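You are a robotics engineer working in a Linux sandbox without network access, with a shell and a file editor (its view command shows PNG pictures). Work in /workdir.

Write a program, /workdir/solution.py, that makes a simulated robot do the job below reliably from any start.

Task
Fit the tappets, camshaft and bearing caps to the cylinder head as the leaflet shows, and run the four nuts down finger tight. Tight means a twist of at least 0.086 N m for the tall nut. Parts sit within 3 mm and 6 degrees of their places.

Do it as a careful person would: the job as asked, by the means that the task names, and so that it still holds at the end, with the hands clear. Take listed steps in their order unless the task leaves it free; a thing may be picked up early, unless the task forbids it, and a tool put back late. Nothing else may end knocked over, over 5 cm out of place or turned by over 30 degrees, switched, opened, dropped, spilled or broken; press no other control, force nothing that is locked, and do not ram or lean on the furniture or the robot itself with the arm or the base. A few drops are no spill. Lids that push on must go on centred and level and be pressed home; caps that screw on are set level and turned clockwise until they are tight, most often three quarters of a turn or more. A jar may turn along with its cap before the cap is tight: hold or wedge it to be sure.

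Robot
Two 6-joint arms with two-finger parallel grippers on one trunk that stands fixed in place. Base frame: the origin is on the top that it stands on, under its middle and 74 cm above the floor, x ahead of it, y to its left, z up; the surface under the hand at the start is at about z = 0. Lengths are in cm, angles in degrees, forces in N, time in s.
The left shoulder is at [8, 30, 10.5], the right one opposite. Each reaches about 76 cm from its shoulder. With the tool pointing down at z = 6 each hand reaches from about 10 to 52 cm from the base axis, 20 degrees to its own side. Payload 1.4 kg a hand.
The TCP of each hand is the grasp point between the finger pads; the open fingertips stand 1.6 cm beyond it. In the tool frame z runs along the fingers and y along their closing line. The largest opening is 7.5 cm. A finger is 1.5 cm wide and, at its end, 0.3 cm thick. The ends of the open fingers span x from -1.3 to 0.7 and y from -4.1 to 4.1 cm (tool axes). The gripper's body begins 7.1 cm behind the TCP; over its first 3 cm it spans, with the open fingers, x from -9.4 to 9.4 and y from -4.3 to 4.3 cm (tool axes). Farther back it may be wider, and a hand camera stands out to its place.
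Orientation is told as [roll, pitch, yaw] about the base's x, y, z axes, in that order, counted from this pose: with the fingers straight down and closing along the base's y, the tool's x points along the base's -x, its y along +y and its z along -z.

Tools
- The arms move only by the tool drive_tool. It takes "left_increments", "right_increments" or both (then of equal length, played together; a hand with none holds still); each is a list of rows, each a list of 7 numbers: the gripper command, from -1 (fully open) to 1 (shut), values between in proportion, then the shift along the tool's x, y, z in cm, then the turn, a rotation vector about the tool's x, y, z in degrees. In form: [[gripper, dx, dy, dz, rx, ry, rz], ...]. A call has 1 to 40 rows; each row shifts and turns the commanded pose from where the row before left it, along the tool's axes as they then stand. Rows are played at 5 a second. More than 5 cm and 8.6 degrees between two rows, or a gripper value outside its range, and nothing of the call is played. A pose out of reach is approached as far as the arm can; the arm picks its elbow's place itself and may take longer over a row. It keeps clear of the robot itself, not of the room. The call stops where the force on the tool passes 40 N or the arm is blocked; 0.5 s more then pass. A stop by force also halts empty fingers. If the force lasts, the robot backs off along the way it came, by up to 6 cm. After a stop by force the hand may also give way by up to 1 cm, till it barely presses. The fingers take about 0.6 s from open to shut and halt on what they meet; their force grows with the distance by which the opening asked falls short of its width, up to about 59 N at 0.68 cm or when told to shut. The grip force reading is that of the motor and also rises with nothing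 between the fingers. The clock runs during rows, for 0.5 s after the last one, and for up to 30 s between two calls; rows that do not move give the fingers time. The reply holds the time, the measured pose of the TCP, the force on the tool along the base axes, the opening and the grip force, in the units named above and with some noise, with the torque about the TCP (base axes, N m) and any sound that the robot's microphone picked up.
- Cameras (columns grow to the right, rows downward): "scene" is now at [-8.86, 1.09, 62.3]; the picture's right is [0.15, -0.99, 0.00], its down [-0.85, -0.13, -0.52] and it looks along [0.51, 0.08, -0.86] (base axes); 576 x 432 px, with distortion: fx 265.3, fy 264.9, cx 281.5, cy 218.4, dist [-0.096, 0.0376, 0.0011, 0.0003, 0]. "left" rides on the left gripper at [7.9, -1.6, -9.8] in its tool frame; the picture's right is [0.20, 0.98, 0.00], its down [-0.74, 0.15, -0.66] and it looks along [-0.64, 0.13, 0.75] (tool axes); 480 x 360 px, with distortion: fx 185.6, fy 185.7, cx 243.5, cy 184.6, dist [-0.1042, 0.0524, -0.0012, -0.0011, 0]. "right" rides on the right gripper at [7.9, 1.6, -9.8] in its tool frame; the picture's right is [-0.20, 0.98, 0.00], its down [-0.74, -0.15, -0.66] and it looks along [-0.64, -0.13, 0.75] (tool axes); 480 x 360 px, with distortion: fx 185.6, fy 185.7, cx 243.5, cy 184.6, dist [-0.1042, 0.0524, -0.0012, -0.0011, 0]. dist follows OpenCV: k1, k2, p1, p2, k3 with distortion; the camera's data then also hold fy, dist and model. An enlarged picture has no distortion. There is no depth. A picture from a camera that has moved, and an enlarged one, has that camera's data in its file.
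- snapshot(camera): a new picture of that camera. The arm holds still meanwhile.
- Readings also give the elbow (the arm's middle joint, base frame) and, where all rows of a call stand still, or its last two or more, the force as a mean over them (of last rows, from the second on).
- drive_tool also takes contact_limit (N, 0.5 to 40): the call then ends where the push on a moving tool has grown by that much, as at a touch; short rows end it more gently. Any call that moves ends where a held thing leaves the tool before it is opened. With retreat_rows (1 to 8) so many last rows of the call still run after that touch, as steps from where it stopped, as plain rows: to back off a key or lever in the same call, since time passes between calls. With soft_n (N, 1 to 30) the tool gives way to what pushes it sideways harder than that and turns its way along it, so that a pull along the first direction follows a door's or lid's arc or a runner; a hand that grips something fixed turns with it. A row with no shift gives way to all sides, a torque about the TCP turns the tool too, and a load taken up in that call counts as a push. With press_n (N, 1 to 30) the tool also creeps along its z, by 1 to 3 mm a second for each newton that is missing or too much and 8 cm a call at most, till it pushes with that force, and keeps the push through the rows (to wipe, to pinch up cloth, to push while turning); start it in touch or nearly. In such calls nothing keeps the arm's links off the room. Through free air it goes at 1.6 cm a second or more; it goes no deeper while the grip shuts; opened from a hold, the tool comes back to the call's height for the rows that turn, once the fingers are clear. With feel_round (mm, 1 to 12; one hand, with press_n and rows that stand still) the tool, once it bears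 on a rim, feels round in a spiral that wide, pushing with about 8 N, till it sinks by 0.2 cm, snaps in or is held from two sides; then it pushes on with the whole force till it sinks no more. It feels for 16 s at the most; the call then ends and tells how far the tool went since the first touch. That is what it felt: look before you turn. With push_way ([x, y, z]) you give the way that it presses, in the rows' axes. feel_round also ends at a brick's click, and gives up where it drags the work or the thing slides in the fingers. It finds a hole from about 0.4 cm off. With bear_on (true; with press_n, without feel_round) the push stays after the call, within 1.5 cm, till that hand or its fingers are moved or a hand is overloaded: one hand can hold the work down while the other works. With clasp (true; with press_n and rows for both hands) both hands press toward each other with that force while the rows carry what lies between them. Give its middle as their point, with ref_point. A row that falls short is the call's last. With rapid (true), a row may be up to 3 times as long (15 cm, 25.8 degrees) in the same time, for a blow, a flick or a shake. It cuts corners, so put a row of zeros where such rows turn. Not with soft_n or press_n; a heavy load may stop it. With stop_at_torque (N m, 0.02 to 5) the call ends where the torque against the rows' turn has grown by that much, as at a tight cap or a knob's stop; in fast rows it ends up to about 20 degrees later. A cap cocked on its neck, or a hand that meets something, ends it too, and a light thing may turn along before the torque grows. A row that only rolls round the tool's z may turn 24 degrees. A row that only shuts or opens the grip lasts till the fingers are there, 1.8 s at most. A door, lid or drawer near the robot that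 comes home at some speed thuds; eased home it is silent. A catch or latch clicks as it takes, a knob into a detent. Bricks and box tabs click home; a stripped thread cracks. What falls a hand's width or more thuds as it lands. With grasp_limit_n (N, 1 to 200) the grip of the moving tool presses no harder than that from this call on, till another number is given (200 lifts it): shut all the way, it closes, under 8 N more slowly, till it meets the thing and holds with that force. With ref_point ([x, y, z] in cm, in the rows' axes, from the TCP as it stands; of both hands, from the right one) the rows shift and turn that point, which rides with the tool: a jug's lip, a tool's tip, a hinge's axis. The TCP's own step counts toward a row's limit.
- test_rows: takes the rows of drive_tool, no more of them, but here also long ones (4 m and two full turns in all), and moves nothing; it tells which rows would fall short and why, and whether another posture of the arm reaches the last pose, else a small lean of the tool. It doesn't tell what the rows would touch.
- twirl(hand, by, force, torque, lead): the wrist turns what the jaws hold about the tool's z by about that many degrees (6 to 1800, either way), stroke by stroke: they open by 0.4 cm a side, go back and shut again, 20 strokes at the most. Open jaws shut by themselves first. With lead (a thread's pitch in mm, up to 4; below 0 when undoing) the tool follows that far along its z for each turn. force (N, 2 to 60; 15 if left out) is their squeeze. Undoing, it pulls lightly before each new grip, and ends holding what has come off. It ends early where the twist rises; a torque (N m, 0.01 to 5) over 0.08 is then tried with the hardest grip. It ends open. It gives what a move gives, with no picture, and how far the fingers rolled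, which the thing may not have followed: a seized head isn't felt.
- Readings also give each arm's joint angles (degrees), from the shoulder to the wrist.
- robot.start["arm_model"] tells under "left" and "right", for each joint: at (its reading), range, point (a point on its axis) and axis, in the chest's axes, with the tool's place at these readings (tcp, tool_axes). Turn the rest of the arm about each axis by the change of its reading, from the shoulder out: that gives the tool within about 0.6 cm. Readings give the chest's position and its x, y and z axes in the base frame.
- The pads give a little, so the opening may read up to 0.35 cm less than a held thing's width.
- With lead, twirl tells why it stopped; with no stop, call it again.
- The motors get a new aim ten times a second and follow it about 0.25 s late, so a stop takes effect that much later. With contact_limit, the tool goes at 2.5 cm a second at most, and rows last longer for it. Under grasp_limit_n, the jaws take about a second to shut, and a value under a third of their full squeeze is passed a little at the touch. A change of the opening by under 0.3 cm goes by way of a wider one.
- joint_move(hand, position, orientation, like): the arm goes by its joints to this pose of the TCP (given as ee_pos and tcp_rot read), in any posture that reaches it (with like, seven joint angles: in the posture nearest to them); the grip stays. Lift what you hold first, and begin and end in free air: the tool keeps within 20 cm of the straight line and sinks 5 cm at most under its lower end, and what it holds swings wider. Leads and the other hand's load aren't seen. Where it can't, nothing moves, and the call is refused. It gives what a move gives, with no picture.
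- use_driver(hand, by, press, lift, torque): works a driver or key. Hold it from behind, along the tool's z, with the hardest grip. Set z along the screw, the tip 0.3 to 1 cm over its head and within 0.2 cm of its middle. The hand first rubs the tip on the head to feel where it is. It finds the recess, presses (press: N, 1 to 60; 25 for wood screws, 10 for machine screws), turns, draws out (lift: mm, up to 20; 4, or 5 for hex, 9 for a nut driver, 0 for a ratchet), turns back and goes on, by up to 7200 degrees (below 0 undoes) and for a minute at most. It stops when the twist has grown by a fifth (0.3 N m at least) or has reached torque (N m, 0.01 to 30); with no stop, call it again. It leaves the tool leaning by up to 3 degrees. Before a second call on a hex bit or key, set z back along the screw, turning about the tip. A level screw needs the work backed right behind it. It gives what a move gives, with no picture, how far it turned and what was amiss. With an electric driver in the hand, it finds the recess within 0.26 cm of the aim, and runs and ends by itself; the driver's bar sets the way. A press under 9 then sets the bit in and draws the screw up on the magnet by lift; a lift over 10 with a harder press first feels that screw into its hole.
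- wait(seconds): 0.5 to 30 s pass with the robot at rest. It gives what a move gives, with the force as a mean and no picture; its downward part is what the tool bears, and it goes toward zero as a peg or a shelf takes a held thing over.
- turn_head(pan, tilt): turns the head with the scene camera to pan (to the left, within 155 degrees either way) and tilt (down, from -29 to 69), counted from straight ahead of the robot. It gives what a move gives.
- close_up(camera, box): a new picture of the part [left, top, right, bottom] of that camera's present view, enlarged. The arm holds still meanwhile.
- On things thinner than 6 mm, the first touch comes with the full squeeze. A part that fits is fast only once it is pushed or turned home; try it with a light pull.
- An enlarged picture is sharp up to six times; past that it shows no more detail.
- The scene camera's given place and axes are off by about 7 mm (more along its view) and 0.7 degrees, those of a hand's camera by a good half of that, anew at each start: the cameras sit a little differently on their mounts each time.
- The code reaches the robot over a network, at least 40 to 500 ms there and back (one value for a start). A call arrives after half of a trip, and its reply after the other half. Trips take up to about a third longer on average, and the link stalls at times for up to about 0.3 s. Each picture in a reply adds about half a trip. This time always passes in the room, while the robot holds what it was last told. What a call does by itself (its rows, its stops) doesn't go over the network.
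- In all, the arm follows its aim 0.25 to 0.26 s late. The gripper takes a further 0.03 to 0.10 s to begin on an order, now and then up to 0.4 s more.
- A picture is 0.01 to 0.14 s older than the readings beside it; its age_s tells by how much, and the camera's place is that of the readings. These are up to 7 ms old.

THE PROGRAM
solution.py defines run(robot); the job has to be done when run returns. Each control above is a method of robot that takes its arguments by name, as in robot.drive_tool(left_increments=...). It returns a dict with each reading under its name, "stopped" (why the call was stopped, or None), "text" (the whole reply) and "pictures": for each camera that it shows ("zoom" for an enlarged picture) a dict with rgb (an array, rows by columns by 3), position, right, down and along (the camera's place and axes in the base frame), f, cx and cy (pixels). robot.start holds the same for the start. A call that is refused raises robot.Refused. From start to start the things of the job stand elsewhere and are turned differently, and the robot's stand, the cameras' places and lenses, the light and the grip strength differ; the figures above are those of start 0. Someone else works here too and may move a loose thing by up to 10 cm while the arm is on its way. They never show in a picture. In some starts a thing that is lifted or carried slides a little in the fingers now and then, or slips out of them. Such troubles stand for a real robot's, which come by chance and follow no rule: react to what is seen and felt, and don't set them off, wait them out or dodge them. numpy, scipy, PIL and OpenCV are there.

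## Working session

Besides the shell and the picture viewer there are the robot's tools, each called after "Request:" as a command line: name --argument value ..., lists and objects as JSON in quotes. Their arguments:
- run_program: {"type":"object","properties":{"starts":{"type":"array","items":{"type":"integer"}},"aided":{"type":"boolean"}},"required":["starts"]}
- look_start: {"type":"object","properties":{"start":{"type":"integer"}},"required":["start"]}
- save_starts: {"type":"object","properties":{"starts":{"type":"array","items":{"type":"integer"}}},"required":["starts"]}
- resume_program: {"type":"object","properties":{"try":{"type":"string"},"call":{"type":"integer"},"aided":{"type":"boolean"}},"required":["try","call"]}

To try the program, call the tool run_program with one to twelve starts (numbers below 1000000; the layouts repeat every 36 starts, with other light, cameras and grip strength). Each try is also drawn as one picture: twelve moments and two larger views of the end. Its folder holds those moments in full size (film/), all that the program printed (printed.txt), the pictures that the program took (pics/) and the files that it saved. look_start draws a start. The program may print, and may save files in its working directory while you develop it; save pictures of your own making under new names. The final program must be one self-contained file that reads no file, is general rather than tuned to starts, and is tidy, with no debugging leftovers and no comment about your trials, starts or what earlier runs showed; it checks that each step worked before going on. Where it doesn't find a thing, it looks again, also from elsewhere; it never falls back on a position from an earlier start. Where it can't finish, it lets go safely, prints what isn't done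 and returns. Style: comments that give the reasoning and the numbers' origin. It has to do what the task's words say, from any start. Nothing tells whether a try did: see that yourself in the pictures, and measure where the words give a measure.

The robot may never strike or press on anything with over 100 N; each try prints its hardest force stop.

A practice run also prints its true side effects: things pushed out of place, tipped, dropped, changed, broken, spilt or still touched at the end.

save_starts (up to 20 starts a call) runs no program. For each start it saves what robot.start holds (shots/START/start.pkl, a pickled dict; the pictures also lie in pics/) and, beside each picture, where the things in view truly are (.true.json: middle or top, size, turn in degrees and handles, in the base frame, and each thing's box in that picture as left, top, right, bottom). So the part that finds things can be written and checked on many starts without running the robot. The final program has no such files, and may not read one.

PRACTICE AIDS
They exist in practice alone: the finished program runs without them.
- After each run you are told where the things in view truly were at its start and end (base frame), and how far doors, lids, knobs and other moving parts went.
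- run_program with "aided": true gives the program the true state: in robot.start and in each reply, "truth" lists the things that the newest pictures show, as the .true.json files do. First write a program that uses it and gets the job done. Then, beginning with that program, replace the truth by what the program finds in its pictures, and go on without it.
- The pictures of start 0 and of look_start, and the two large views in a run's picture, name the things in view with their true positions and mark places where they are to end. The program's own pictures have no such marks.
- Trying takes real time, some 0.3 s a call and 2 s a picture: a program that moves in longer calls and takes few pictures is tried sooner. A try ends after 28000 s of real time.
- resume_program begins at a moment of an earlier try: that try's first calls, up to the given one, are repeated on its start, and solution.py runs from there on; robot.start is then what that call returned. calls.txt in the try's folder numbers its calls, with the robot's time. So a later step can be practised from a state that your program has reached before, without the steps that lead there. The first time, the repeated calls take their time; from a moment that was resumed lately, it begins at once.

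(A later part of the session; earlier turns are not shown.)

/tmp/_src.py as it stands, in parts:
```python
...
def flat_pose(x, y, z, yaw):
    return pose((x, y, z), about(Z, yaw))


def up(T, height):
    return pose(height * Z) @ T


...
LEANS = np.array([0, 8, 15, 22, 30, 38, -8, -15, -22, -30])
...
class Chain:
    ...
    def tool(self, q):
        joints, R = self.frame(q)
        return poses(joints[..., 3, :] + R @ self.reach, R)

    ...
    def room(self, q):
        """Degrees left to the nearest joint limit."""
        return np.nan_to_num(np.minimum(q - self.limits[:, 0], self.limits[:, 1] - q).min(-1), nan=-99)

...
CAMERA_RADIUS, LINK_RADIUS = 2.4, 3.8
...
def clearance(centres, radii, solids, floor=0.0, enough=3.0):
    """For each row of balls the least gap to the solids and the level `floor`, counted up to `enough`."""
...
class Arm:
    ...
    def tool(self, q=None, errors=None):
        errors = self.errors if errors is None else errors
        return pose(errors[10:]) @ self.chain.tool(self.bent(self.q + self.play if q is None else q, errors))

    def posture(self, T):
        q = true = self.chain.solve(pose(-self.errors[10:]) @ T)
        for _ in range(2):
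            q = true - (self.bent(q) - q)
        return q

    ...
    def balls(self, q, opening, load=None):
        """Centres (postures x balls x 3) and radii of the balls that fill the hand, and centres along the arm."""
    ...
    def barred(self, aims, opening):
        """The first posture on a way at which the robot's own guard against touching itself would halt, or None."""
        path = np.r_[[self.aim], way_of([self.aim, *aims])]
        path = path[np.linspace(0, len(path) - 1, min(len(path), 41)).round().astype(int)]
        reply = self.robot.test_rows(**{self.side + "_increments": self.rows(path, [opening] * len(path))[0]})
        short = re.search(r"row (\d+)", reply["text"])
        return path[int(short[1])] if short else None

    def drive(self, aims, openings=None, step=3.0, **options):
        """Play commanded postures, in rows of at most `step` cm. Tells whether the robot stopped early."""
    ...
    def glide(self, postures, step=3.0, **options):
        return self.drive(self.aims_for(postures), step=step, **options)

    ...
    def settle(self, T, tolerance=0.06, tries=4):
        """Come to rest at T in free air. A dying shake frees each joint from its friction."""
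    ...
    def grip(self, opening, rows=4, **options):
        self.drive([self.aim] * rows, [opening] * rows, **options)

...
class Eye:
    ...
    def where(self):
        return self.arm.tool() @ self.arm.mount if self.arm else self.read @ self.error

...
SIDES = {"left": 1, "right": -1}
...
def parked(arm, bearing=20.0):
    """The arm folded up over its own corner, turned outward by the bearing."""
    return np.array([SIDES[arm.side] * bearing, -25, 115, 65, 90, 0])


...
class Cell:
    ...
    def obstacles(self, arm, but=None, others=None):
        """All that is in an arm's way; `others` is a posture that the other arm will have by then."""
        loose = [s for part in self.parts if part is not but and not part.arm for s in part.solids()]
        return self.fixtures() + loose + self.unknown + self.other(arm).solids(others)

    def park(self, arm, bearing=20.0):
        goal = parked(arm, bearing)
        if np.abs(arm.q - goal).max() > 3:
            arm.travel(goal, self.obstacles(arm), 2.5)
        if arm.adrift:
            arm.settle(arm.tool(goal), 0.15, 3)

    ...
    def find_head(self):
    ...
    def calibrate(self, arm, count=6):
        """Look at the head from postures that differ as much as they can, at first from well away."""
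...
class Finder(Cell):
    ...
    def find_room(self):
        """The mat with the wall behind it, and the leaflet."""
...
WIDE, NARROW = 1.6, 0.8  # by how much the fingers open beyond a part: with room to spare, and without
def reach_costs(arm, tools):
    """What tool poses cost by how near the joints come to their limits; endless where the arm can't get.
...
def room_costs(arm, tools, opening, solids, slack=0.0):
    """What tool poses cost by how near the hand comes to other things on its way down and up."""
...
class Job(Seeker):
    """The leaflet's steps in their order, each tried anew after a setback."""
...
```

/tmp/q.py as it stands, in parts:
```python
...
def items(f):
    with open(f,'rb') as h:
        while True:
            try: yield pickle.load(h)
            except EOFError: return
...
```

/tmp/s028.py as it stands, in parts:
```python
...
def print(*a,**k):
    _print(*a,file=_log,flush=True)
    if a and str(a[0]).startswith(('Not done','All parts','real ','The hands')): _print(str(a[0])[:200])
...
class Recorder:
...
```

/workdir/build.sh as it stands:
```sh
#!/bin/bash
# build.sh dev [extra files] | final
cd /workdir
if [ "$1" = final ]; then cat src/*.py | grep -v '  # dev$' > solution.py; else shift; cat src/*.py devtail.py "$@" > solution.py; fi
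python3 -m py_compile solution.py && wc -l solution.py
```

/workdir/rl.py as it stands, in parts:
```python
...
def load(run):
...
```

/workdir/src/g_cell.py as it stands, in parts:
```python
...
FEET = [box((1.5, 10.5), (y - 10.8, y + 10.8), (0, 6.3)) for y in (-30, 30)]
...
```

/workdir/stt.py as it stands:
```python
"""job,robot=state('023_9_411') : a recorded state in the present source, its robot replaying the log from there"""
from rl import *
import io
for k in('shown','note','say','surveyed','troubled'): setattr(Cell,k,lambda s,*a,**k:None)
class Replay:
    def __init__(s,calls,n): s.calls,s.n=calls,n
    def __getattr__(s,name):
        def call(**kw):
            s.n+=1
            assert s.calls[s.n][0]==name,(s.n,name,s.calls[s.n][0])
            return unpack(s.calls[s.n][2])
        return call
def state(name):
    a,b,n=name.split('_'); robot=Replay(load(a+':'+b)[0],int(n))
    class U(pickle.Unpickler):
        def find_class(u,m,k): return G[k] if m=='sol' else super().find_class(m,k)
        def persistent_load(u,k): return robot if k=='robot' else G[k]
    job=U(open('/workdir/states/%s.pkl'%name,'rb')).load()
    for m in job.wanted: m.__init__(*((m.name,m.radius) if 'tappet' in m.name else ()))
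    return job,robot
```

```bash
cd /workdir && cat > t65.py <<'E'
import json,glob,numpy as np
for n in range(20):
    T={}
    for f in glob.glob('shots/%d/**/*.true.json'%n,recursive=True):
        d=json.load(open(f)); d=d if isinstance(d,list) else d.get('things',d)
        for t in d: T[(t['name'],tuple(t.get('centre',t.get('top',[]))))]=t
    out=[]
    for (name,c),t in T.items():
        if any(k in name for k in('tappet','nut','cap','camshaft')):
            c=np.array(c); d=min(np.hypot(c[0]-8,abs(c[1])-30),99); p=np.hypot(*c[:2])
            if d<16 or p<17: out.append('%s %s d%.1f p%.1f'%(name[:12],c[:2],d,p))
    print(n,len(T),out)
E
python3 t65.py; grep -n "start 83\|truly\|small" runs/028_start83/*.txt | head; ls runs/028_start83
```

```text
0 11 ['tall nut [21.5 31.1] d13.5 p37.8']
1 11 ['tall nut [15.6 22.6] d10.6 p27.5', 'tall nut [ 14.3 -20.1] d11.7 p24.7']
2 11 ['small black  [ 19.4 -35.9] d12.8 p40.8', 'bearing cap [13.4 16.7] d14.4 p21.4']
3 12 ['bearing cap [12.3 16.1] d14.5 p20.3', 'bearing cap [ 17.3 -28.6] d9.4 p33.4']
4 12 ['small black  [13.7 -3.6] d27.0 p14.2']
5 12 ['large bright [ 15.2 -25.1] d8.7 p29.3', 'tall nut [ 23.9 -30.9] d15.9 p39.1']
6 12 []
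7 12 ['bearing cap [ 15.  -17.8] d14.1 p23.3']
8 12 []
9 12 ['small black  [ 3.5 11.1] d19.4 p11.6', 'tall nut [ 21.5 -32.5] d13.7 p39.0']
10 12 ['large bright [ 12.4 -21.8] d9.3 p25.1', 'bearing cap [15.6  1.6] d29.4 p15.7']
11 10 ['tall nut [ 3.6 17.3] d13.4 p17.7']
12 12 ['small black  [12.4  1.8] d28.5 p12.5']
13 12 ['bearing cap [14.1  8.5] d22.3 p16.5', 'tall nut [20.9 26.4] d13.4 p33.7']
14 12 ['small black  [ 0.5 14.4] d17.3 p14.4', 'tall nut [  6.8 -12.3] d17.7 p14.1']
15 12 ['bearing cap [13.4 -4.7] d25.9 p14.2']
16 12 ['tall nut [17.3 28.9] d9.4 p33.7']
17 11 ['small black  [ -4.4 -12.7] d21.3 p13.4', 'camshaft [ 17.8 -22.4] d12.4 p28.6']
18 12 ['small black  [ 13.6 -20.9] d10.7 p24.9', 'tall nut [19.  24.3] d12.4 p30.8']
19 11 ['small black  [6.8 6.9] d23.1 p9.7', 'bearing cap [ 22.1 -31.5] d14.2 p38.5', 'tall nut [12.4 15.7] d15.0 p20.0']
runs/028_start83/dev.txt:17:     69 scene sees small tappet rank 0 merit 0.37 covered 0.35 0.42 142 
runs/028_start83/dev.txt:21:     70 scene sees small tappet rank 0 merit 0.35 covered 0.27 0.42 144 
runs/028_start83/dev.txt:25:     71 scene sees small tappet rank 0 merit 0.41 covered 0.88 0.43 144 
runs/028_start83/dev.txt:27:     72 scene sees small tappet rank 0 merit 0.40 covered 0.87 0.42 142 
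runs/028_start83/dev.txt:28:     73 scene sees small tappet rank 0 merit 0.83 covered 1.00 0.89 112 
runs/028_start83/dev.txt:33:89 t99 viewpoint left 511 ['small tappet'] 
runs/028_start83/dev.txt:34:     92 left sees small tappet rank 0 merit 0.73 covered 1.00 0.77 140 
runs/028_start83/dev.txt:41:      small tappet [ 36.11 -43.34   1.20] yaw 90 tilt 0 (array([-0.19, -0.04, -0.10]), 159.0, 0)
runs/028_start83/dev.txt:46:      small tappet [ 14.68  32.85   1.29] yaw 90 tilt 0 (array([-0.42, -0.05, -0.01]), -130.0, 0)
runs/028_start83/dev.txt:81:157 t169 move small tappet right 4.36 [ 36.11 -43.35  -0.10] the small tappet at -9.6 cm lean 8.00 [-25.00  16.00 107.00  46.00  90.00   2.00] [ 47.00   4.00 106.00  59.00  89.00  -1.00] 
calls.txt
dev.txt
film
film.png
log.pkl
pics
printed.txt
solution.py
```

```bash
cd /workdir && cat dev.py | head -40; cat > t66.py <<'E'
from stt import *
cv2.setNumThreads(1)
job,robot=state('028_83_182')
job.allowed=lambda *a:True; job.unknown=[]
for a in job.arms.values(): a.q=parked(a).astype(float); a.snags=[]
job.setbacks=0
job.parts=[p for p in job.parts if p.place]
model={'s':job.small,'l':job.large,'n':job.nut,'c':job.cap}[sys.argv[1]]
yaw=float(sys.argv[2]) if len(sys.argv)>2 else 0
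def cost(T,opening,slack):
    g=model.grips
    tools=(T@g.turns)[None]@g.holds[:,None]
    best=np.inf
    for arm in job.arms.values():
        c=reach_costs(arm,tools)+g.efforts[:,None]/2
        near=np.isfinite(c)
        if near.any():
            c[near]+=room_costs(arm,tools[near],opening,job.obstacles(arm),slack)
            best=min(best,c.min())
    return best
ys=np.arange(46,-1,-2.0)
print('     ',' '.join('%4.0f'%y for y in ys))
for x in np.arange(20,-9,-2.0):
    row=[]
    for y in ys:
        if np.hypot(x,y)<7 or (1<x<11 and abs(y-30)<11): row.append('   #'); continue
        T=flat_pose(x,y,0,yaw)
        c=cost(T,model.grips.width+WIDE,0)
        if c<np.inf: row.append('%4.1f'%c); continue
        c=cost(T,model.grips.width+NARROW,0.3)
        row.append('   .' if c==np.inf else '%3.0f~'%c)
    print('%4.0f '%x,' '.join(row),flush=True)
E
(time python3 t66.py s) 2>&1 & (python3 t66.py n > /tmp/n.txt); wait; cat /tmp/n.txt
```

```text
import pickle, json, glob, sys, os, time
import numpy as np
np.set_printoptions(precision=2,suppress=True,linewidth=200)
def load_src(upto='z'):
    g={}
    src=''.join(open(f).read() for f in sorted(glob.glob('/workdir/src/*.py')) if os.path.basename(f)[0]<=upto)
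    open('/tmp/_src.py','w').write(src)
    exec(compile(src,'/tmp/_src.py','exec'),g)
    return {k:v for k,v in g.items() if not k.startswith('__')}
def draw(view,model,T,screens=(),scale=2,g=None,img=None,color=None):
    import cv2
    s=g['Sampled'](view,model,T,screens)
    if img is None: img=cv2.resize(view.rgb,None,fx=scale,fy=scale,interpolation=cv2.INTER_CUBIC).clip(0,255).astype(np.uint8)
    if len(s.points)==0: return img
    off,found=g['find_edges'](view,s,2.5)
    for p,a,o,f in zip(s.pixels,s.along,off,found):
        c=color or ((0,255,255) if f>0.3 and abs(o)<1 else (255,0,255))
        q=(p+0.5)*scale-0.5
        cv2.line(img,tuple(np.rint((q-a*2)*16).astype(int)),tuple(np.rint((q+a*2)*16).astype(int)),c,1,cv2.LINE_AA,4)
    return img
def sheet(out,imgs,cols=2,labels=None):
    from PIL import Image, ImageDraw
    w=max(i.shape[1] for i in imgs); h=max(i.shape[0] for i in imgs)
    W=Image.new('RGB',(w*cols,h*((len(imgs)+cols-1)//cols))); d=ImageDraw.Draw(W)
    for k,i in enumerate(imgs):
        W.paste(Image.fromarray(np.clip(i,0,255).astype(np.uint8)),((k%cols)*w,(k//cols)*h))
        if labels: d.text(((k%cols)*w+3,(k//cols)*h+3),str(labels[k]),fill=(255,255,0))
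    W.save(out)
def picture(path):
    from PIL import Image
    d=json.load(open(path.replace('.png','.json'))); d['rgb']=np.array(Image.open(path).convert('RGB')); return d
def run_pics(run):
    """[(call number, camera, picture)]"""
    import re
    calls={}
    for l in open(f'{run}/calls.txt'):
        m=re.match(r'\s*(\d+)',l)
        if m: calls[int(m.group(1))]=l
    out=[]
    for f in sorted(glob.glob(f'{run}/pics/*.png')):
        46   44   42   40   38   36   34   32   30   28   26   24   22   20   18   16   14   12   10    8    6    4    2    0
  20   0.3  0.3  0.4  0.4  0.5  0.5  0.5  0.5  0.5  0.5  0.5  0.5  0.5  0.8  1.6  5.4  2.4   2~    .    .    .    .   2~   2~
  18   0.3  0.4  0.5  0.5  0.5  0.6  0.5  0.8  0.8  0.6  0.6  0.6  0.5  0.5  1.1  0.9  1.0  1.2  1.3  1.9  1.0  1.2  1.1  0.9
  16   0.4  0.4  0.5  0.5  0.6  0.8  2.0   2~    .    .  2.0  1.0  0.5  0.5  0.6  0.5  0.5  0.5  0.7  0.8  0.7  0.5  0.6  0.7
  14   0.4  0.5  0.6  1.2    .    .    .    .    .    .    .  2.0  1.1  0.5  0.5  0.5  0.5  0.4  0.4  0.5  0.6  0.8  0.9  0.9
  12   0.4  0.5  0.8   1~    .    .    .    .    .    .    .    .   2~  0.7  0.5  0.5  0.4  0.3  0.6  0.8  1.0  1.1  1.2  1.3
  10   0.4  0.5   2~    #    #    #    #    #    #    #    #    #    #    #  1.0  0.6  0.4  0.6  0.8  1.1  1.3  1.5  1.6  1.7
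   8   0.4  0.6   2~    #    #    #    #    #    #    #    #    #    #    #  1.6  0.6  0.6  0.9  1.1  1.5  1.7  1.9  2.3  2.4
   6   0.5  0.6    .    #    #    #    #    #    #    #    #    #    #    #   2~  0.6  0.8  1.1  1.5  1.8  2.0  2.8    #    #
   4   0.4  0.6    .    #    #    #    #    #    #    #    #    #    #    #  2.1  0.6  0.9  1.3  1.7  2.1  2.5    #    #    #
   2   0.4  0.5  2.2    #    #    #    #    #    #    #    #    #    #    #  2.2  0.7  1.1  1.6  2.0  2.3    #    #    #    #
   0   0.4  0.5  0.5  0.8   3~    .    .    .    .    .    .    .   3~  1.0  0.6  0.8  1.3  1.7  2.0  2.8    #    #    #    #
  -2   0.3  0.5  0.6  0.8   1~  2.3  1.9   2~    .   2~   2~   1~  1.2  0.6  0.6  0.7  1.1  1.6  2.1  2.8    #    #    #    #
  -4   0.3  0.4  0.6  0.6  0.8  0.8  1.5  1.1  0.7  0.7  0.5  0.5  0.5  0.5  0.4  0.6  1.0  1.5  2.0  2.4  3.4    #    #    #
  -6   0.3  0.5  0.6  0.7  0.8  0.9  1.0  0.9  0.7  0.6  0.5  0.5  0.5  0.4  0.4  0.4  0.8  1.4  1.7  2.2  3.2    .    #    #
  -8   0.4  0.5  0.6  0.7  0.9  1.0  1.2  1.0  0.8  0.6  0.5  0.5  0.4  0.4  0.3  0.3  0.6  1.0  1.5  1.8  2.8   4~    .    .

real	0m40.079s
user	0m46.537s
sys	0m1.020s
        46   44   42   40   38   36   34   32   30   28   26   24   22   20   18   16   14   12   10    8    6    4    2    0
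  20   0.3  0.3  0.5  0.5  0.6  0.6  0.5  0.5  0.6  0.6  0.7  0.7  0.5  0.9   2~    .   2~   2~    .    .    .    .   2~   2~
  18   0.3  0.4  0.5  0.7  0.7  1.1  1.1  0.8  0.7  0.8  0.9  0.9  0.7  0.5  1.6  1.2  1.0  1.2  1.4  1.5  1.4  1.3  1.1  1.1
  16   0.5  0.6  0.6  0.8   1~    .    .    .    .   1~   2~   2~  0.9  0.5  0.6  0.6  0.6  0.7  0.6  0.9  0.7  0.7  0.7  0.8
  14   0.5  0.5  0.6    .    .    .    .    .    .    .    .    .  1.2  0.5  0.7  0.6  0.6  0.5  0.5  0.7  0.8  0.9  1.0  1.1
  12   0.5  0.5  0.7    .    .    .    .    .    .    .    .    .  2.0  0.8  0.6  0.7  0.5  0.3  0.6  0.8  1.0  1.2  1.3  1.3
  10   0.4  0.5   1~    #    #    #    #    #    #    #    #    #    #    #  1.3  1.1  0.5  0.6  0.9  1.2  1.4  1.6  1.7  1.8
   8   0.4  0.7   1~    #    #    #    #    #    #    #    #    #    #    #   1~  0.8  0.7  0.9  1.2  1.5  1.8  2.1  2.2  2.5
   6   0.5  0.9    .    #    #    #    #    #    #    #    #    #    #    #   1~  0.6  0.8  1.1  1.5  2.0  2.5  2.9    #    #
   4   0.5  1.0    .    #    #    #    #    #    #    #    #    #    #    #   1~  0.6  0.9  1.3  1.9  2.1  3.3    #    #    #
   2   0.5  0.7   1~    #    #    #    #    #    #    #    #    #    #    #   1~  0.7  1.1  1.8  2.0  2.2    #    #    #    #
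   0   0.5  0.6  0.7  0.8    .    .    .    .    .    .    .    .    .   2~  0.6  0.8  1.2  1.7  2.0  3.1    #    #    #    #
  -2   0.4  0.6  0.7  0.8   2~   1~   1~   1~   1~    .    .    .    .  1.2  0.6  0.8  1.2  1.9  2.3  3.1    #    #    #    #
  -4   0.4  0.6  0.7  0.9  1.4  1.2  1.0  0.8  0.7  0.8  1.1  1.0  1.0  0.8  0.5  0.7  1.1  1.7  2.2  2.7  3.5    #    #    #
  -6   0.4  0.5  0.7  0.8  0.9  1.2  1.1  0.9  0.7  0.6  0.5  0.6  0.5  0.5  0.4  0.5  0.9  1.4  2.1  2.4  3.3    .    #    #
  -8   0.4  0.5  0.6  0.8  0.9  1.0  1.1  1.0  0.8  0.6  0.5  0.5  0.4  0.4  0.3  0.4  0.6  1.1  1.5  1.8  2.7    .    .    .
```

```bash
cd /workdir && cat > t67.py <<'E'
from stt import *
cv2.setNumThreads(1)
job,robot=state('028_83_182')
job.allowed=lambda *a:True; job.unknown=[]
for a in job.arms.values(): a.q=parked(a).astype(float); a.snags=[]
job.parts=[p for p in job.parts if p.place]
arm=job.arms['left']; print(arm.chain.limits, arm.chain.shoulder, arm.chain.upper, arm.chain.fore, arm.chain.neck, arm.chain.reach)
def breakdown(q,opening):
    hand,radii,links=arm.balls(q,opening)
    own=[arm.chain.base+z*Z for z in (2,6,10)]
    own=np.concatenate([np.broadcast_to(own,(len(links),3,3)),links[:,:5]],1)
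    fo=np.linalg.norm(hand[:,::2,None]-own[:,None],axis=-1).min(-1)-radii[::2]
    return np.c_[clearance(hand,radii,FEET,-9),clearance(hand,radii,[],np.where(radii<0.4,-0.8,0)),fo.min(-1)-LINK_RADIUS-2.1]
for model in (job.small,job.nut):
  for x,y in ((15.1,32.9),(15,30),(14,30),(13,26),(16,30)):
    g=model.grips; T=flat_pose(x,y,0,0)
    tools=((T@g.turns)[None]@g.holds[:,None])
    c=reach_costs(arm,tools); idx=np.argwhere(np.isfinite(c))
    print(model.name,x,y,len(idx),'reachable')
    if not len(idx): continue
    tt=tools[np.isfinite(c)]
    b=np.min([breakdown(arm.posture(up(tt,h)),g.width+NARROW) for h in (0,1,2,4)],0)
    for k in np.argsort(-b.min(1))[:4]:
        print('   lean',LEANS[idx[k][0]%10],'hold',idx[k][0]//10,'feet,floor,own',b[k],arm.posture(tt[k]).round())
E
python3 t67.py
```

```text
[[-173.  148.]
 [ -88.  118.]
 [   2.  175.]
 [ -88.   88.]
 [   2.  178.]
 [-118.  118.]] [ 2.   -0.   10.49] 26.405550552866718 25.226115436190337 7.399652920239264 [ 4.41 -0.   16.63]
small tappet 15.1 32.9 309 reachable
   lean -30 hold 0 feet,floor,own [ 0.34  1.89 -0.71] [ 63.  -3. 143.  64. 104. -19.]
   lean -15 hold 0 feet,floor,own [ 1.43  1.9  -0.8 ] [ 48. -17. 146.  62.  98. -22.]
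   lean -30 hold 1 feet,floor,own [ 0.34  2.34 -0.8 ] [ 63.  -3. 143.  65. 104. -19.]
   lean -15 hold 1 feet,floor,own [ 1.54  2.35 -0.97] [ 48. -18. 145.  63.  98. -22.]
small tappet 15 30 298 reachable
   lean -22 hold 0 feet,floor,own [ 2.38  1.9  -1.18] [ 35. -11. 145.  63. 100. -19.]
   lean -30 hold 1 feet,floor,own [ 2.67  2.34 -1.35] [ 38.  -2. 141.  66. 102. -15.]
   lean -22 hold 1 feet,floor,own [ 2.43  2.35 -1.36] [ 35. -12. 144.  64. 100. -19.]
   lean -30 hold 0 feet,floor,own [ 2.67  1.89 -1.37] [ 38.  -1. 142.  64. 102. -15.]
small tappet 14 30 282 reachable
   lean -22 hold 0 feet,floor,own [ 1.38  1.9  -2.01] [ 37. -13. 146.  64. 100. -17.]
   lean -30 hold 1 feet,floor,own [ 1.67  2.34 -2.13] [ 40.  -4. 143.  66. 101. -13.]
   lean -30 hold 0 feet,floor,own [ 1.67  1.89 -2.15] [ 40.  -3. 144.  65. 101. -13.]
   lean -22 hold 1 feet,floor,own [ 1.46  2.35 -2.23] [ 37. -14. 146.  65. 100. -17.]
small tappet 13 26 284 reachable
   lean -30 hold 0 feet,floor,own [ 1.21  1.89 -1.7 ] [  8.  -3. 144.  64. 102. -15.]
   lean -30 hold 1 feet,floor,own [ 1.21  2.34 -1.81] [  8.  -4. 143.  66. 102. -15.]
   lean -22 hold 0 feet,floor,own [ 1.17  1.9  -1.93] [  5. -13. 147.  64. 100. -19.]
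   lean -22 hold 1 feet,floor,own [ 1.17  2.35 -2.04] [  5. -14. 146.  65. 100. -19.]
small tappet 16 30 315 reachable
   lean -22 hold 0 feet,floor,own [ 3.    1.9  -0.33] [ 33.  -9. 143.  62. 101. -21.]
   lean -22 hold 1 feet,floor,own [ 3.    2.35 -0.46] [ 33. -10. 143.  64. 101. -21.]
   lean -30 hold 1 feet,floor,own [ 3.    2.34 -0.56] [ 36.  -0. 140.  65. 103. -17.]
   lean -30 hold 0 feet,floor,own [ 3.    1.89 -0.59] [ 36.   0. 140.  64. 103. -17.]
nut 15.1 32.9 40 reachable
   lean -22 hold 0 feet,floor,own [ 2.73  1.15 -1.95] [-26. -14. 149.  60.  79.  36.]
   lean 0 hold 0 feet,floor,own [ 1.62  1.14 -1.97] [ 33. -33. 151.  58.  91. -23.]
   lean -8 hold 0 feet,floor,own [ 2.05  1.15 -2.05] [ 38. -22. 148.  58.  94. -18.]
   lean -30 hold 0 feet,floor,own [ 3.    1.14 -2.08] [ 44.   4. 138.  63.  99.  -9.]
nut 15 30 39 reachable
   lean -22 hold 0 feet,floor,own [ 2.63  1.15 -1.08] [ 35. -10. 146.  61. 100. -19.]
   lean -15 hold 0 feet,floor,own [ 2.3   1.15 -1.2 ] [ 32. -19. 148.  60.  98. -23.]
   lean -30 hold 0 feet,floor,own [ 2.97  1.14 -1.36] [ 38.  -0. 143.  62. 102. -15.]
   lean -8 hold 0 feet,floor,own [ 1.95  1.15 -1.73] [ 28. -27. 151.  60.  95. -28.]
nut 14 30 37 reachable
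   lean -22 hold 0 feet,floor,own [ 1.65  1.15 -1.82] [ 37. -12. 147.  61. 100. -17.]
   lean -15 hold 0 feet,floor,own [ 1.33  1.15 -2.09] [ 34. -21. 150.  61.  98. -21.]
   lean -30 hold 0 feet,floor,own [ 1.97  1.14 -2.14] [ 40.  -2. 145.  62. 101. -13.]
   lean -8 hold 0 feet,floor,own [ 1.01  1.15 -2.63] [ 30. -30. 152.  62.  95. -26.]
nut 13 26 39 reachable
   lean -30 hold 0 feet,floor,own [ 0.97  1.14 -2.97] [ 30. -10. 151.  62. 106. -22.]
   lean 0 hold 0 feet,floor,own [ 1.92  1.14 -3.24] [-22. -36. 153.  60.  91. -17.]
   lean -8 hold 0 feet,floor,own [ 1.94  1.15 -3.33] [-18. -25. 150.  60.  94. -13.]
   lean -30 hold 0 feet,floor,own [ 2.05  1.14 -3.35] [-12.   3. 140.  63.  97.  -6.]
nut 16 30 40 reachable
   lean -15 hold 0 feet,floor,own [ 3.    1.15 -0.28] [ 30. -16. 147.  59.  99. -25.]
   lean -22 hold 0 feet,floor,own [ 3.    1.15 -0.33] [ 33.  -8. 144.  60. 101. -21.]
   lean -30 hold 0 feet,floor,own [ 3.    1.14 -0.58] [ 36.   2. 141.  62. 103. -17.]
   lean -8 hold 0 feet,floor,own [ 2.91  1.15 -0.8 ] [ 26. -25. 149.  59.  96. -30.]
```

```bash
cd /workdir && cat e16.py; cat e14.py | head -40; cat runs/032_start83/dev.txt | tail -20 | cut -c1-200
```

```text
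def run(robot):
    robot=Recorder(robot); job=Job(robot)
    for arm in job.arms.values(): job.park(arm)
    job.find_head(); job.find_room()
    arm=job.arms['left']; job.calibrate(arm); job.park(arm)
    for q in ([-65,-2,133,70,111,-31],[-65.3,1.4,135.2,65.3,111,-30.7],[-66,5,137,60,111,-30]):
        links=arm.balls(np.array(q,float),3.34)[2]
        print('gap of links',q,clearance(links[:,2:],LINK_RADIUS,job.fixtures()))
    arm.grip(0.3,4)
    for x,y in ((5.3,20.6),(8.2,20.8),(2.6,20.8),(5.3,19.0),(5.3,18.0),(10.2,21.0),(11.2,21),(0.8,21.0),(5.3,39.4),(5.3,41.0)):
        best=None
        for lean,roll in itertools.product((0,-5,-10,-15,-20,-25,-30),(-110,-90,90,110)):
            pts=np.array([(x,y,z) for z in (10.,7.,4.)])
            b=yaw_of(pts[0]-arm.chain.base)
            R=spin(2,b)@spin(1,-lean)@TOOL_DOWN@spin(2,roll)
            T=poses(pts-R@[0,0,FINGER_TIP],R); q=arm.posture(T)
            if arm.chain.room(q).min()>2 and (best is None or arm.gaps(q,[]).min()>best[0]): best=(arm.gaps(q,[]).min(),T[0],(lean,roll,arm.gaps(q,[]).round(1),q[1].round()))
        if best is None: print('no posture',x,y); continue
        T=best[1]
        try: arm.travel(arm.posture(T),job.obstacles(arm))
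        except Trouble as t: print(x,y,t); continue
        arm.settle(T,0.15,2)
        for k in range(1,17):
            goal=up(T,-0.5*k); stopped=arm.straight(goal,0.5)
            miss=(arm.tool()-goal)[:3,3]; tip=apply(arm.tool(),FINGER_TIP*Z)
            if stopped or miss[2]>0.25 or np.hypot(*miss[:2])>0.45: break
        print('PROBE',x,y,'lean',best[2],'tip',tip,'miss',miss,'F',robot.last['left_contact_force'],stopped,robot.extra())
        arm.straight(T); arm.settle(T,0.2,2)
    job.park(arm)

def run(robot):
    robot=Recorder(robot); job=Job(robot)
    for arm in job.arms.values(): job.park(arm)
    job.find_head()
    arm=job.arms['left']; other=job.arms['right']
    arm.grip(3.34,2)
    for qs in ([[-65,-8,125,80,111,-31],[-65,-2,133,70,111,-31],[-65,1,135,65,111,-31],[-66,5,137,60,111,-30]],
               [[-105,-33,130,76,77,-74],[-105,-33,140,66,77,-74],[-105,-31,144,59,77,-74]]):
        arm.travel(np.array(qs[0],float),job.fixtures())
        for q in qs[1:]:
            arm.glide([np.array(q,float)],1.0)
            print(robot.count,q,arm.q,robot.last['left_contact_force'],robot.extra())
        v=job.eyes['scene'].snapshot(); print('snap',robot.count)
        job.aim_scene(50,69); print('snap',robot.count)
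        v=job.eyes['scene'].zoom(np.array([[5,20,8.],[15,8,20]]),10); print('zoom',robot.count)
        v=job.eyes['left'].snapshot(); print('left',robot.count)
        arm.glide([np.array(qs[0],float)],1.0)
        job.park(arm)
     22 left sees Head  0.90 597 [ 0.13  0.14 -0.05] [-0.02  0.36  0.16]
     26 left sees Head  0.90 329 [-0.02  0.16 -0.10] [ 0.20  0.02  0.02]
     30 left sees Head  0.90 667 [-0.07 -0.23  0.16] [-0.36  0.21 -0.12]
     34 left sees Head  0.79 307 [-0.06 -0.05 -0.15] [-0.27  0.19 -0.29]
gap of links [-65, -2, 133, 70, 111, -31] [ 1.27]
gap of links [-65.3, 1.4, 135.2, 65.3, 111, -30.7] [ 0.74]
gap of links [-66, 5, 137, 60, 111, -30] [ 0.33]
PROBE 5.3 20.6 lean (-10, 90, array([ 1.10,  0.60,  0.10]), array([-117.00,  -27.00,  134.00,   79.00,   95.00,   72.00])) tip [  5.27  20.64   6.28] miss [-0.03  0.03  0.28] F [1.6, -1.1, 2.2] False 
   61 !! ["left hand out of reach, approached as far as the arm can: row 1 (row 1: the arm would meet the robot's body; short by 0.4 cm and 1.0 degrees)"]
PROBE 8.2 20.8 lean (-10, 90, array([ 0.80,  0.30, -0.20]), array([-100.00,  -28.00,  135.00,   79.00,   95.00,   71.00])) tip [  8.19  20.84   6.31] miss [-0.00  0.05  0.31] F [-2.0, 1.5, -0.7] True 
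PROBE 2.6 20.8 lean (-10, 90, array([ 1.80,  1.20,  0.70]), array([-132.00,  -26.00,  133.00,   78.00,   95.00,   73.00])) tip [  2.58  20.78   5.91] miss [-0.01 -0.01  0.41] F [-1.2, -1.7, 5.5] False
PROBE 5.3 19.0 lean (-10, 90, array([ 2.70,  2.10,  1.60]), array([-114.00,  -23.00,  132.00,   77.00,   95.00,   74.00])) tip [  5.31  19.06   5.75] miss [ 0.00  0.05  0.25] F [-2.9, -1.5, 5.8] False
PROBE 5.3 18.0 lean (-15, 90, array([ 3.00,  3.00,  3.00]), array([-111.00,  -16.00,  128.00,   78.00,   96.00,   77.00])) tip [  5.25  17.86   2.09] miss [-0.05 -0.14  0.09] F [-2.2, -1.5, 2.7] False
   124 !! ["left hand out of reach, approached as far as the arm can: row 2 (row 2: the arm would meet the robot's body; short by 0.4 cm and 0.0 degrees)"]
PROBE 10.2 21.0 lean (-10, 90, array([ 1.10,  0.60,  0.00]), array([-88.00, -27.00, 134.00,  79.00,  95.00,  72.00])) tip [ 10.19  20.90   6.15] miss [-0.01 -0.10  0.65] F [0.3, -0.1, 1.5] True ["left
PROBE 11.2 21 lean (-10, 90, array([ 1.40,  0.90,  0.40]), array([-82.00, -26.00, 134.00,  78.00,  95.00,  72.00])) tip [ 11.25  20.69   1.96] miss [ 0.05 -0.30 -0.04] F [-1.9, -0.6, 1.8] False []
PROBE 0.8 21.0 lean (-10, 90, array([ 2.50,  1.90,  1.40]), array([-140.00,  -24.00,  133.00,   77.00,   95.00,   74.00])) tip [  0.82  21.00   1.99] miss [ 0.01 -0.01 -0.01] F [0.1, -2.0, 1.7] False 
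   182 !! ["left hand out of reach, approached as far as the arm can: row 2 (row 2: the arm would meet the robot's body; short by 0.3 cm and 0.0 degrees)"]
PROBE 5.3 39.4 lean (-10, -90, array([ 0.70,  0.40,  0.00]), array([118.00, -28.00, 135.00,  79.00,  87.00, -62.00])) tip [  5.33  39.23   6.07] miss [ 0.03 -0.16  0.57] F [-1.0, 0.3, 1.3] True ["left
PROBE 5.3 41.0 lean (-10, -90, array([ 2.30,  1.90,  1.50]), array([115.00, -24.00, 133.00,  78.00,  87.00, -64.00])) tip [  5.20  41.36   2.08] miss [-0.10  0.34  0.08] F [-2.1, 0.4, 2.5] False []
```

```bash
cd /workdir && cat > e17.py <<'E'

def run(robot):
    robot=Recorder(robot); job=Job(robot)
    for arm in job.arms.values(): job.park(arm)
    job.find_head(); job.find_room()
    rng=np.random.default_rng(3); out=[]
    for side in ('left','right'):
        arm=job.arms[side]; job.calibrate(arm); job.park(arm); arm.grip(3.3,3)
        def breakdown(q,opening=3.3):
            hand,radii,links=arm.balls(q,opening)
            own=[arm.chain.base+z*Z for z in (2,6,10)]
            own=np.concatenate([np.broadcast_to(own,(len(links),3,3)),links[:,:5]],1)
            d=np.linalg.norm(hand[:,:,None]-own[:,None],axis=-1)-radii[:,None]
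            return np.c_[clearance(hand,radii,FEET,-9),clearance(hand,radii,[],np.where(radii<0.4,-0.8,0)),d.min((1,2))-6.3]
        g=job.nut.grips; n=3000
        T=np.array([flat_pose(rng.uniform(11.8,17),SIDES[side]*rng.uniform(22,38),rng.choice([0,0.75,4]),rng.uniform(0,360))@g.holds[rng.integers(10)] for _ in range(n)])
        q=arm.posture(T); q=q[arm.chain.room(q)>2]
        b=breakdown(q); ok=(b[:,0]>0.2)&(b[:,1]>0.1)&(b[:,2]<0.3)&(b[:,2]>-5); q,b=q[ok][:150],b[ok][:150]
        free=[]
        for qq,bb in zip(q,b):
            near=np.array([qq[0],-15,125,65,90,qq[5]])
            halt=arm.barred([near,qq],3.3)
            txt=robot.lasttext if hasattr(robot,'lasttext_') else ''
            out.append((side,qq,bb,halt)); free.append(halt is None)
        free=np.array(free); order=np.argsort(b[:,2])
        print(side,'own gap / free'); print(' '.join('%.1f%s'%(b[i,2],'+' if free[i] else '-') for i in order))
        _pickle.dump((out,arm.errors,arm.mount),open('guard_%s.pkl'%side,'wb'))
        for i in [i for i in order if free[i]][:10]:
            qq=q[i]; near=np.array([qq[0],-15,125,65,90,qq[5]])
            arm.glide([near]); st=arm.glide([near+(qq-near)*s for s in (0.5,0.8,0.9,1)],1.5)
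            arm.drive([arm.aim]*3)
            print('DRIVE',robot.count,qq.round(),b[i],'tool',arm.tool()[:3,3],'miss',(arm.tool()-arm.tool(qq))[:3,3],robot.last[side+'_contact_force'],st)
            arm.glide([near]); 
            if arm.adrift: arm.settle(arm.tool(near),0.2,2)
        job.park(arm)
E
./build.sh dev e17.py
```

```text
2873 solution.py
```

Request:
run_program --starts '[8]' --aided true

```text
start 8: the program ran to its end; ended at 287 s after 452 calls; force stops 0; side effects: none; picture: runs/033_start8/film.png
truly, at the start (base frame, cm): small black tappet middle [31.6, -41.2, 1.3], turned 9.0 degrees; large bright tappet middle [50.6, -7.4, 1.3], turned -22.0 degrees; large bright tappet middle [20.2, 14.4, 1.3], turned 108.0 degrees; small black tappet middle [49.0, 20.4, 1.3], turned -173.0 degrees; bearing cap middle [40.7, 25.6, 0.9], turned -64.0 degrees; bearing cap middle [40.6, -22.5, 0.9], turned -77.0 degrees; camshaft middle [44.0, -4.3, 3.7], turned -90.0 degrees; tall nut middle [44.4, 33.0, 0.7], turned 53.0 degrees; tall nut middle [43.8, 10.8, 0.7], turned -88.0 degrees; tall nut middle [38.5, -34.4, 0.7], turned -178.0 degrees; tall nut middle [56.1, -28.7, 0.7], turned 171.0 degrees; leaflet middle [64.3, -3.1, 13.3], turned -89.0 degrees
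truly, at the end (base frame, cm): small black tappet middle [31.6, -41.2, 1.3], turned 9.0 degrees; large bright tappet middle [50.6, -7.4, 1.3], turned -22.0 degrees; large bright tappet middle [20.2, 14.4, 1.3], turned 108.0 degrees; small black tappet middle [49.0, 20.4, 1.3], turned -173.0 degrees; bearing cap middle [40.7, 25.6, 0.9], turned -64.0 degrees; bearing cap middle [40.6, -22.5, 0.9], turned -77.0 degrees; camshaft middle [44.0, -4.3, 3.7], turned -90.0 degrees; tall nut middle [44.4, 33.0, 0.7], turned 53.0 degrees; tall nut middle [43.8, 10.8, 0.7], turned -88.0 degrees; tall nut middle [38.5, -34.4, 0.7], turned -178.0 degrees; tall nut middle [56.1, -28.7, 0.7], turned 171.0 degrees
```

```bash
cd /workdir && grep -v sees runs/033_start8/dev.txt | cut -c1-1200
```

```text
left own gap / free
-5.0- -5.0- -4.9- -4.8- -4.8- -4.8- -4.8- -4.7- -4.6- -4.6- -4.5- -4.5- -4.5- -4.4- -4.4- -4.4- -4.4- -4.4- -4.3- -4.2- -4.2- -4.2- -4.2- -4.2- -4.2- -4.1- -4.1- -4.1- -4.1- -4.1- -4.0- -4.0- -4.0- -4.0- -4.0- -3.9- -3.9- -3.9- -3.9- -3.8- -3.8- -3.8- -3.8- -3.8- -3.8- -3.8- -3.7+ -3.7- -3.7- -3.6- -3.6- -3.6- -3.6- -3.5- -3.5- -3.5- -3.5- -3.5+ -3.5- -3.5- -3.4- -3.4- -3.4- -3.4- -3.4- -3.3- -3.3- -3.3- -3.2- -3.2- -3.2- -3.2+ -3.2+ -3.1+ -3.1- -3.1- -3.0+ -3.0- -3.0- -3.0+ -2.9- -2.9+ -2.9+ -2.8- -2.8+ -2.8- -2.7- -2.7+ -2.7+ -2.6- -2.6+ -2.6- -2.6- -2.6+ -2.6- -2.6+ -2.5- -2.5+ -2.5+ -2.5+ -2.4+ -2.4+ -2.4+ -2.4+ -2.3+ -2.3- -2.3- -2.3- -2.3+ -2.2- -2.2+ -2.2+ -2.1+ -2.1+ -2.1+ -2.1+ -2.1+ -2.1+ -2.0+ -2.0+ -1.9+ -1.9+ -1.9+ -1.9+ -1.9+ -1.9+ -1.9+ -1.9+ -1.9+ -1.8+ -1.6+ -1.6+ -1.6+ -1.6+ -1.5+ -1.4+ -1.4+ -1.3+ -1.2+ -1.2+ -1.1+ -1.0+ -1.0+ -0.9+ -0.9+ -0.5+ -0.3+ -0.2+ -0.0+ 0.0+
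   189 !! ["left hand out of reach, approached as far as the arm can: row 10 (row 10: the arm would meet the robot's body; short by 0.8 cm and 2.0 degrees)"]
DRIVE 190 [ 13.00  -4.00 144.00  65.00  96.00 -11.00] [ 0.41  1.89 -3.73] tool [ 13.24  28.73   2.81] miss [ 0.41  0.23  0.11] [0.8, 0.7, 1.2] True
DRIVE 195 [-52.00  -5.00 131.00  71.00  88.00   4.00] [ 1.86  3.00 -3.49] tool [ 14.42  22.46   5.98] miss [-0.13  0.07  0.00] [-0.1, -0.9, 1.5] False
   198 !! ["left hand out of reach, approached as far as the arm can: row 8 (row 8: the arm would meet the robot's body; short by 0.4 cm and 1.0 degrees)"]
DRIVE 199 [-40.00  10.00 132.00  64.00  85.00   8.00] [ 3.00  1.14 -3.19] tool [ 17.18  23.97   2.21] miss [ 0.16 -0.37  0.26] [0.2, 0.9, 5.6] True
DRIVE 205 [  29.00    4.00  128.00   74.00   85.00    8.00] [ 3.00  3.00 -3.17] tool [ 15.62  36.71   6.02] miss [ 0.06  0.03  0.07] [0.4, -0.6, 0.2] False
DRIVE 209 [  42.00   10.00  132.00   64.00   87.00    4.00] [ 1.94  1.14 -3.13] tool [ 14.73  38.08   1.98] miss [ 0.19 -0.03  0.02] [-0.8, -0.1, 2.3] False
DRIVE 213 [ 38.00 -40.00 153.00  59.00  97.00  57.00] [ 1.19  1.16 -3.04] tool [ 14.05  37.29   2.28] miss [ 0.19  0.15  0.33] [0.5, 2.4, 1.2] False
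DRIVE 217 [-17.00 -14.00 136.00  70.00  92.00  -9.00] [ 3.00  3.00 -2.96] tool [ 16.07  26.01   6.20] miss [ 0.12  0.09  0.23] [0.5, -0.9, 1.1] False
DRIVE 221 [ 13.00  -9.00 135.00  71.00  83.00  18.00] [ 3.00  3.00 -2.88] tool [ 15.62  35.53   6.17] miss [ 0.09  0.07  0.19] [-1.2, -0.4, 0.7] False
DRIVE 225 [-29.00 -42.00 151.00  62.00 105.00  72.00] [ 1.77  1.93 -2.88] tool [ 16.43  24.71   3.04] miss [ 0.22 -0.01  0.31] [1.5, -1.8, 1.4] False
DRIVE 229 [ 56.00 -42.00 145.00  72.00  90.00 -78.00] [ 1.70  3.00 -2.81] tool [ 16.14  34.94   6.32] miss [ 0.28  0.28  0.45] [-1.3, 1.2, 1.4] False
right own gap / free
-4.9- -4.9- -4.9- -4.8- -4.7- -4.7- -4.7- -4.7- -4.6- -4.6- -4.6- -4.6- -4.5- -4.5- -4.5- -4.5- -4.4- -4.4- -4.2- -4.2- -4.2- -4.2- -4.1- -4.1- -4.1- -4.0- -4.0- -3.9- -3.9- -3.9- -3.9- -3.9- -3.8- -3.8- -3.8- -3.7- -3.7- -3.7- -3.6- -3.6- -3.6+ -3.5- -3.5- -3.5- -3.5- -3.5- -3.5- -3.4- -3.4- -3.4- -3.4- -3.4+ -3.3- -3.3- -3.3- -3.3- -3.3- -3.3- -3.2- -3.1- -3.1- -3.1- -3.1- -3.1- -3.0- -3.0- -3.0+ -3.0- -3.0+ -3.0- -2.9- -2.9- -2.9- -2.8- -2.8- -2.8- -2.7- -2.7- -2.7+ -2.7- -2.7- -2.7+ -2.7+ -2.7- -2.6- -2.6- -2.6+ -2.6- -2.6- -2.6- -2.5- -2.5- -2.5- -2.4+ -2.3+ -2.3- -2.3- -2.3+ -2.3- -2.2+ -2.2- -2.1- -2.1+ -2.0+ -2.0+ -2.0+ -1.9- -1.9+ -1.9- -1.9+ -1.9+ -1.8+ -1.7+ -1.7+ -1.5+ -1.5+ -1.4+ -1.4+ -1.4+ -1.4+ -1.4+ -1.3+ -1.3+ -1.3+ -1.2+ -1.2+ -1.2+ -1.2+ -1.2+ -1.1+ -1.0+ -1.0+ -0.9+ -0.9+ -0.8+ -0.8+ -0.7+ -0.6+ -0.6+ -0.5+ -0.4+ -0.4+ -0.4+ -0.4+ -0.3+ -0.1+ 0.0+ 0.0+ 0.1+ 0.1+
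DRIVE 413 [ 31.00  -5.00 140.00  65.00  86.00  10.00] [ 0.65  1.90 -3.56] tool [ 12.90 -24.05   2.67] miss [ 0.01 -0.01 -0.05] [-0.8, 1.3, 1.6] False
DRIVE 417 [-38.00 -26.00 139.00  65.00  89.00  11.00] [ 3.00  3.00 -3.36] tool [ 15.66 -35.98   5.89] miss [-0.12  0.07  0.02] [2.0, -1.2, 0.6] False
DRIVE 421 [  3.00   4.00 128.00  76.00  93.00  -6.00] [ 3.00  3.00 -3.01] tool [ 17.07 -31.19   5.84] miss [-0.10 -0.04 -0.11] [-1.6, 0.2, 1.1] False
DRIVE 425 [-34.00 -15.00 144.00  58.00  87.00  13.00] [ 3.00  1.15 -2.98] tool [ 15.87 -34.43   1.87] miss [-0.08 -0.01 -0.06] [-0.2, -1.9, 1.5] False
DRIVE 429 [ 28.00 -29.00 141.00  67.00  89.00  17.00] [ 3.00  3.00 -2.71] tool [ 14.65 -24.12   5.94] miss [-0.03 -0.00  0.07] [1.3, 1.1, 1.4] False
DRIVE 433 [  1.00 -26.00 141.00  71.00  87.00  17.00] [ 2.61  3.00 -2.67] tool [ 14.32 -27.92   5.86] miss [-0.03  0.02 -0.07] [1.7, -0.6, 0.3] False
DRIVE 437 [ 34.00  11.00 131.00  66.00  91.00  -2.00] [ 3.00  1.14 -2.67] tool [ 17.65 -23.22   3.64] miss [ 1.27  0.94  1.69] [-0.4, 0.0, 25.3] False
DRIVE 441 [ 21.00 -13.00 136.00  71.00  86.00  11.00] [ 3.00  3.00 -2.62] tool [ 14.87 -25.11   5.84] miss [-0.05 -0.05 -0.13] [0.6, -1.2, 0.5] False
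DRIVE 445 [-34.00  -7.00 134.00  73.00  86.00   9.00] [ 2.35  3.00 -2.35] tool [ 14.86 -33.73   5.90] miss [-0.06  0.02 -0.08] [0.3, -1.4, 0.7] False
DRIVE 449 [-48.00 -37.00 143.00  65.00  91.00  20.00] [ 1.19  3.00 -2.35] tool [ 13.89 -37.10   5.88] miss [-0.10  0.01 -0.07] [0.3, -2.3, 2.5] False
```

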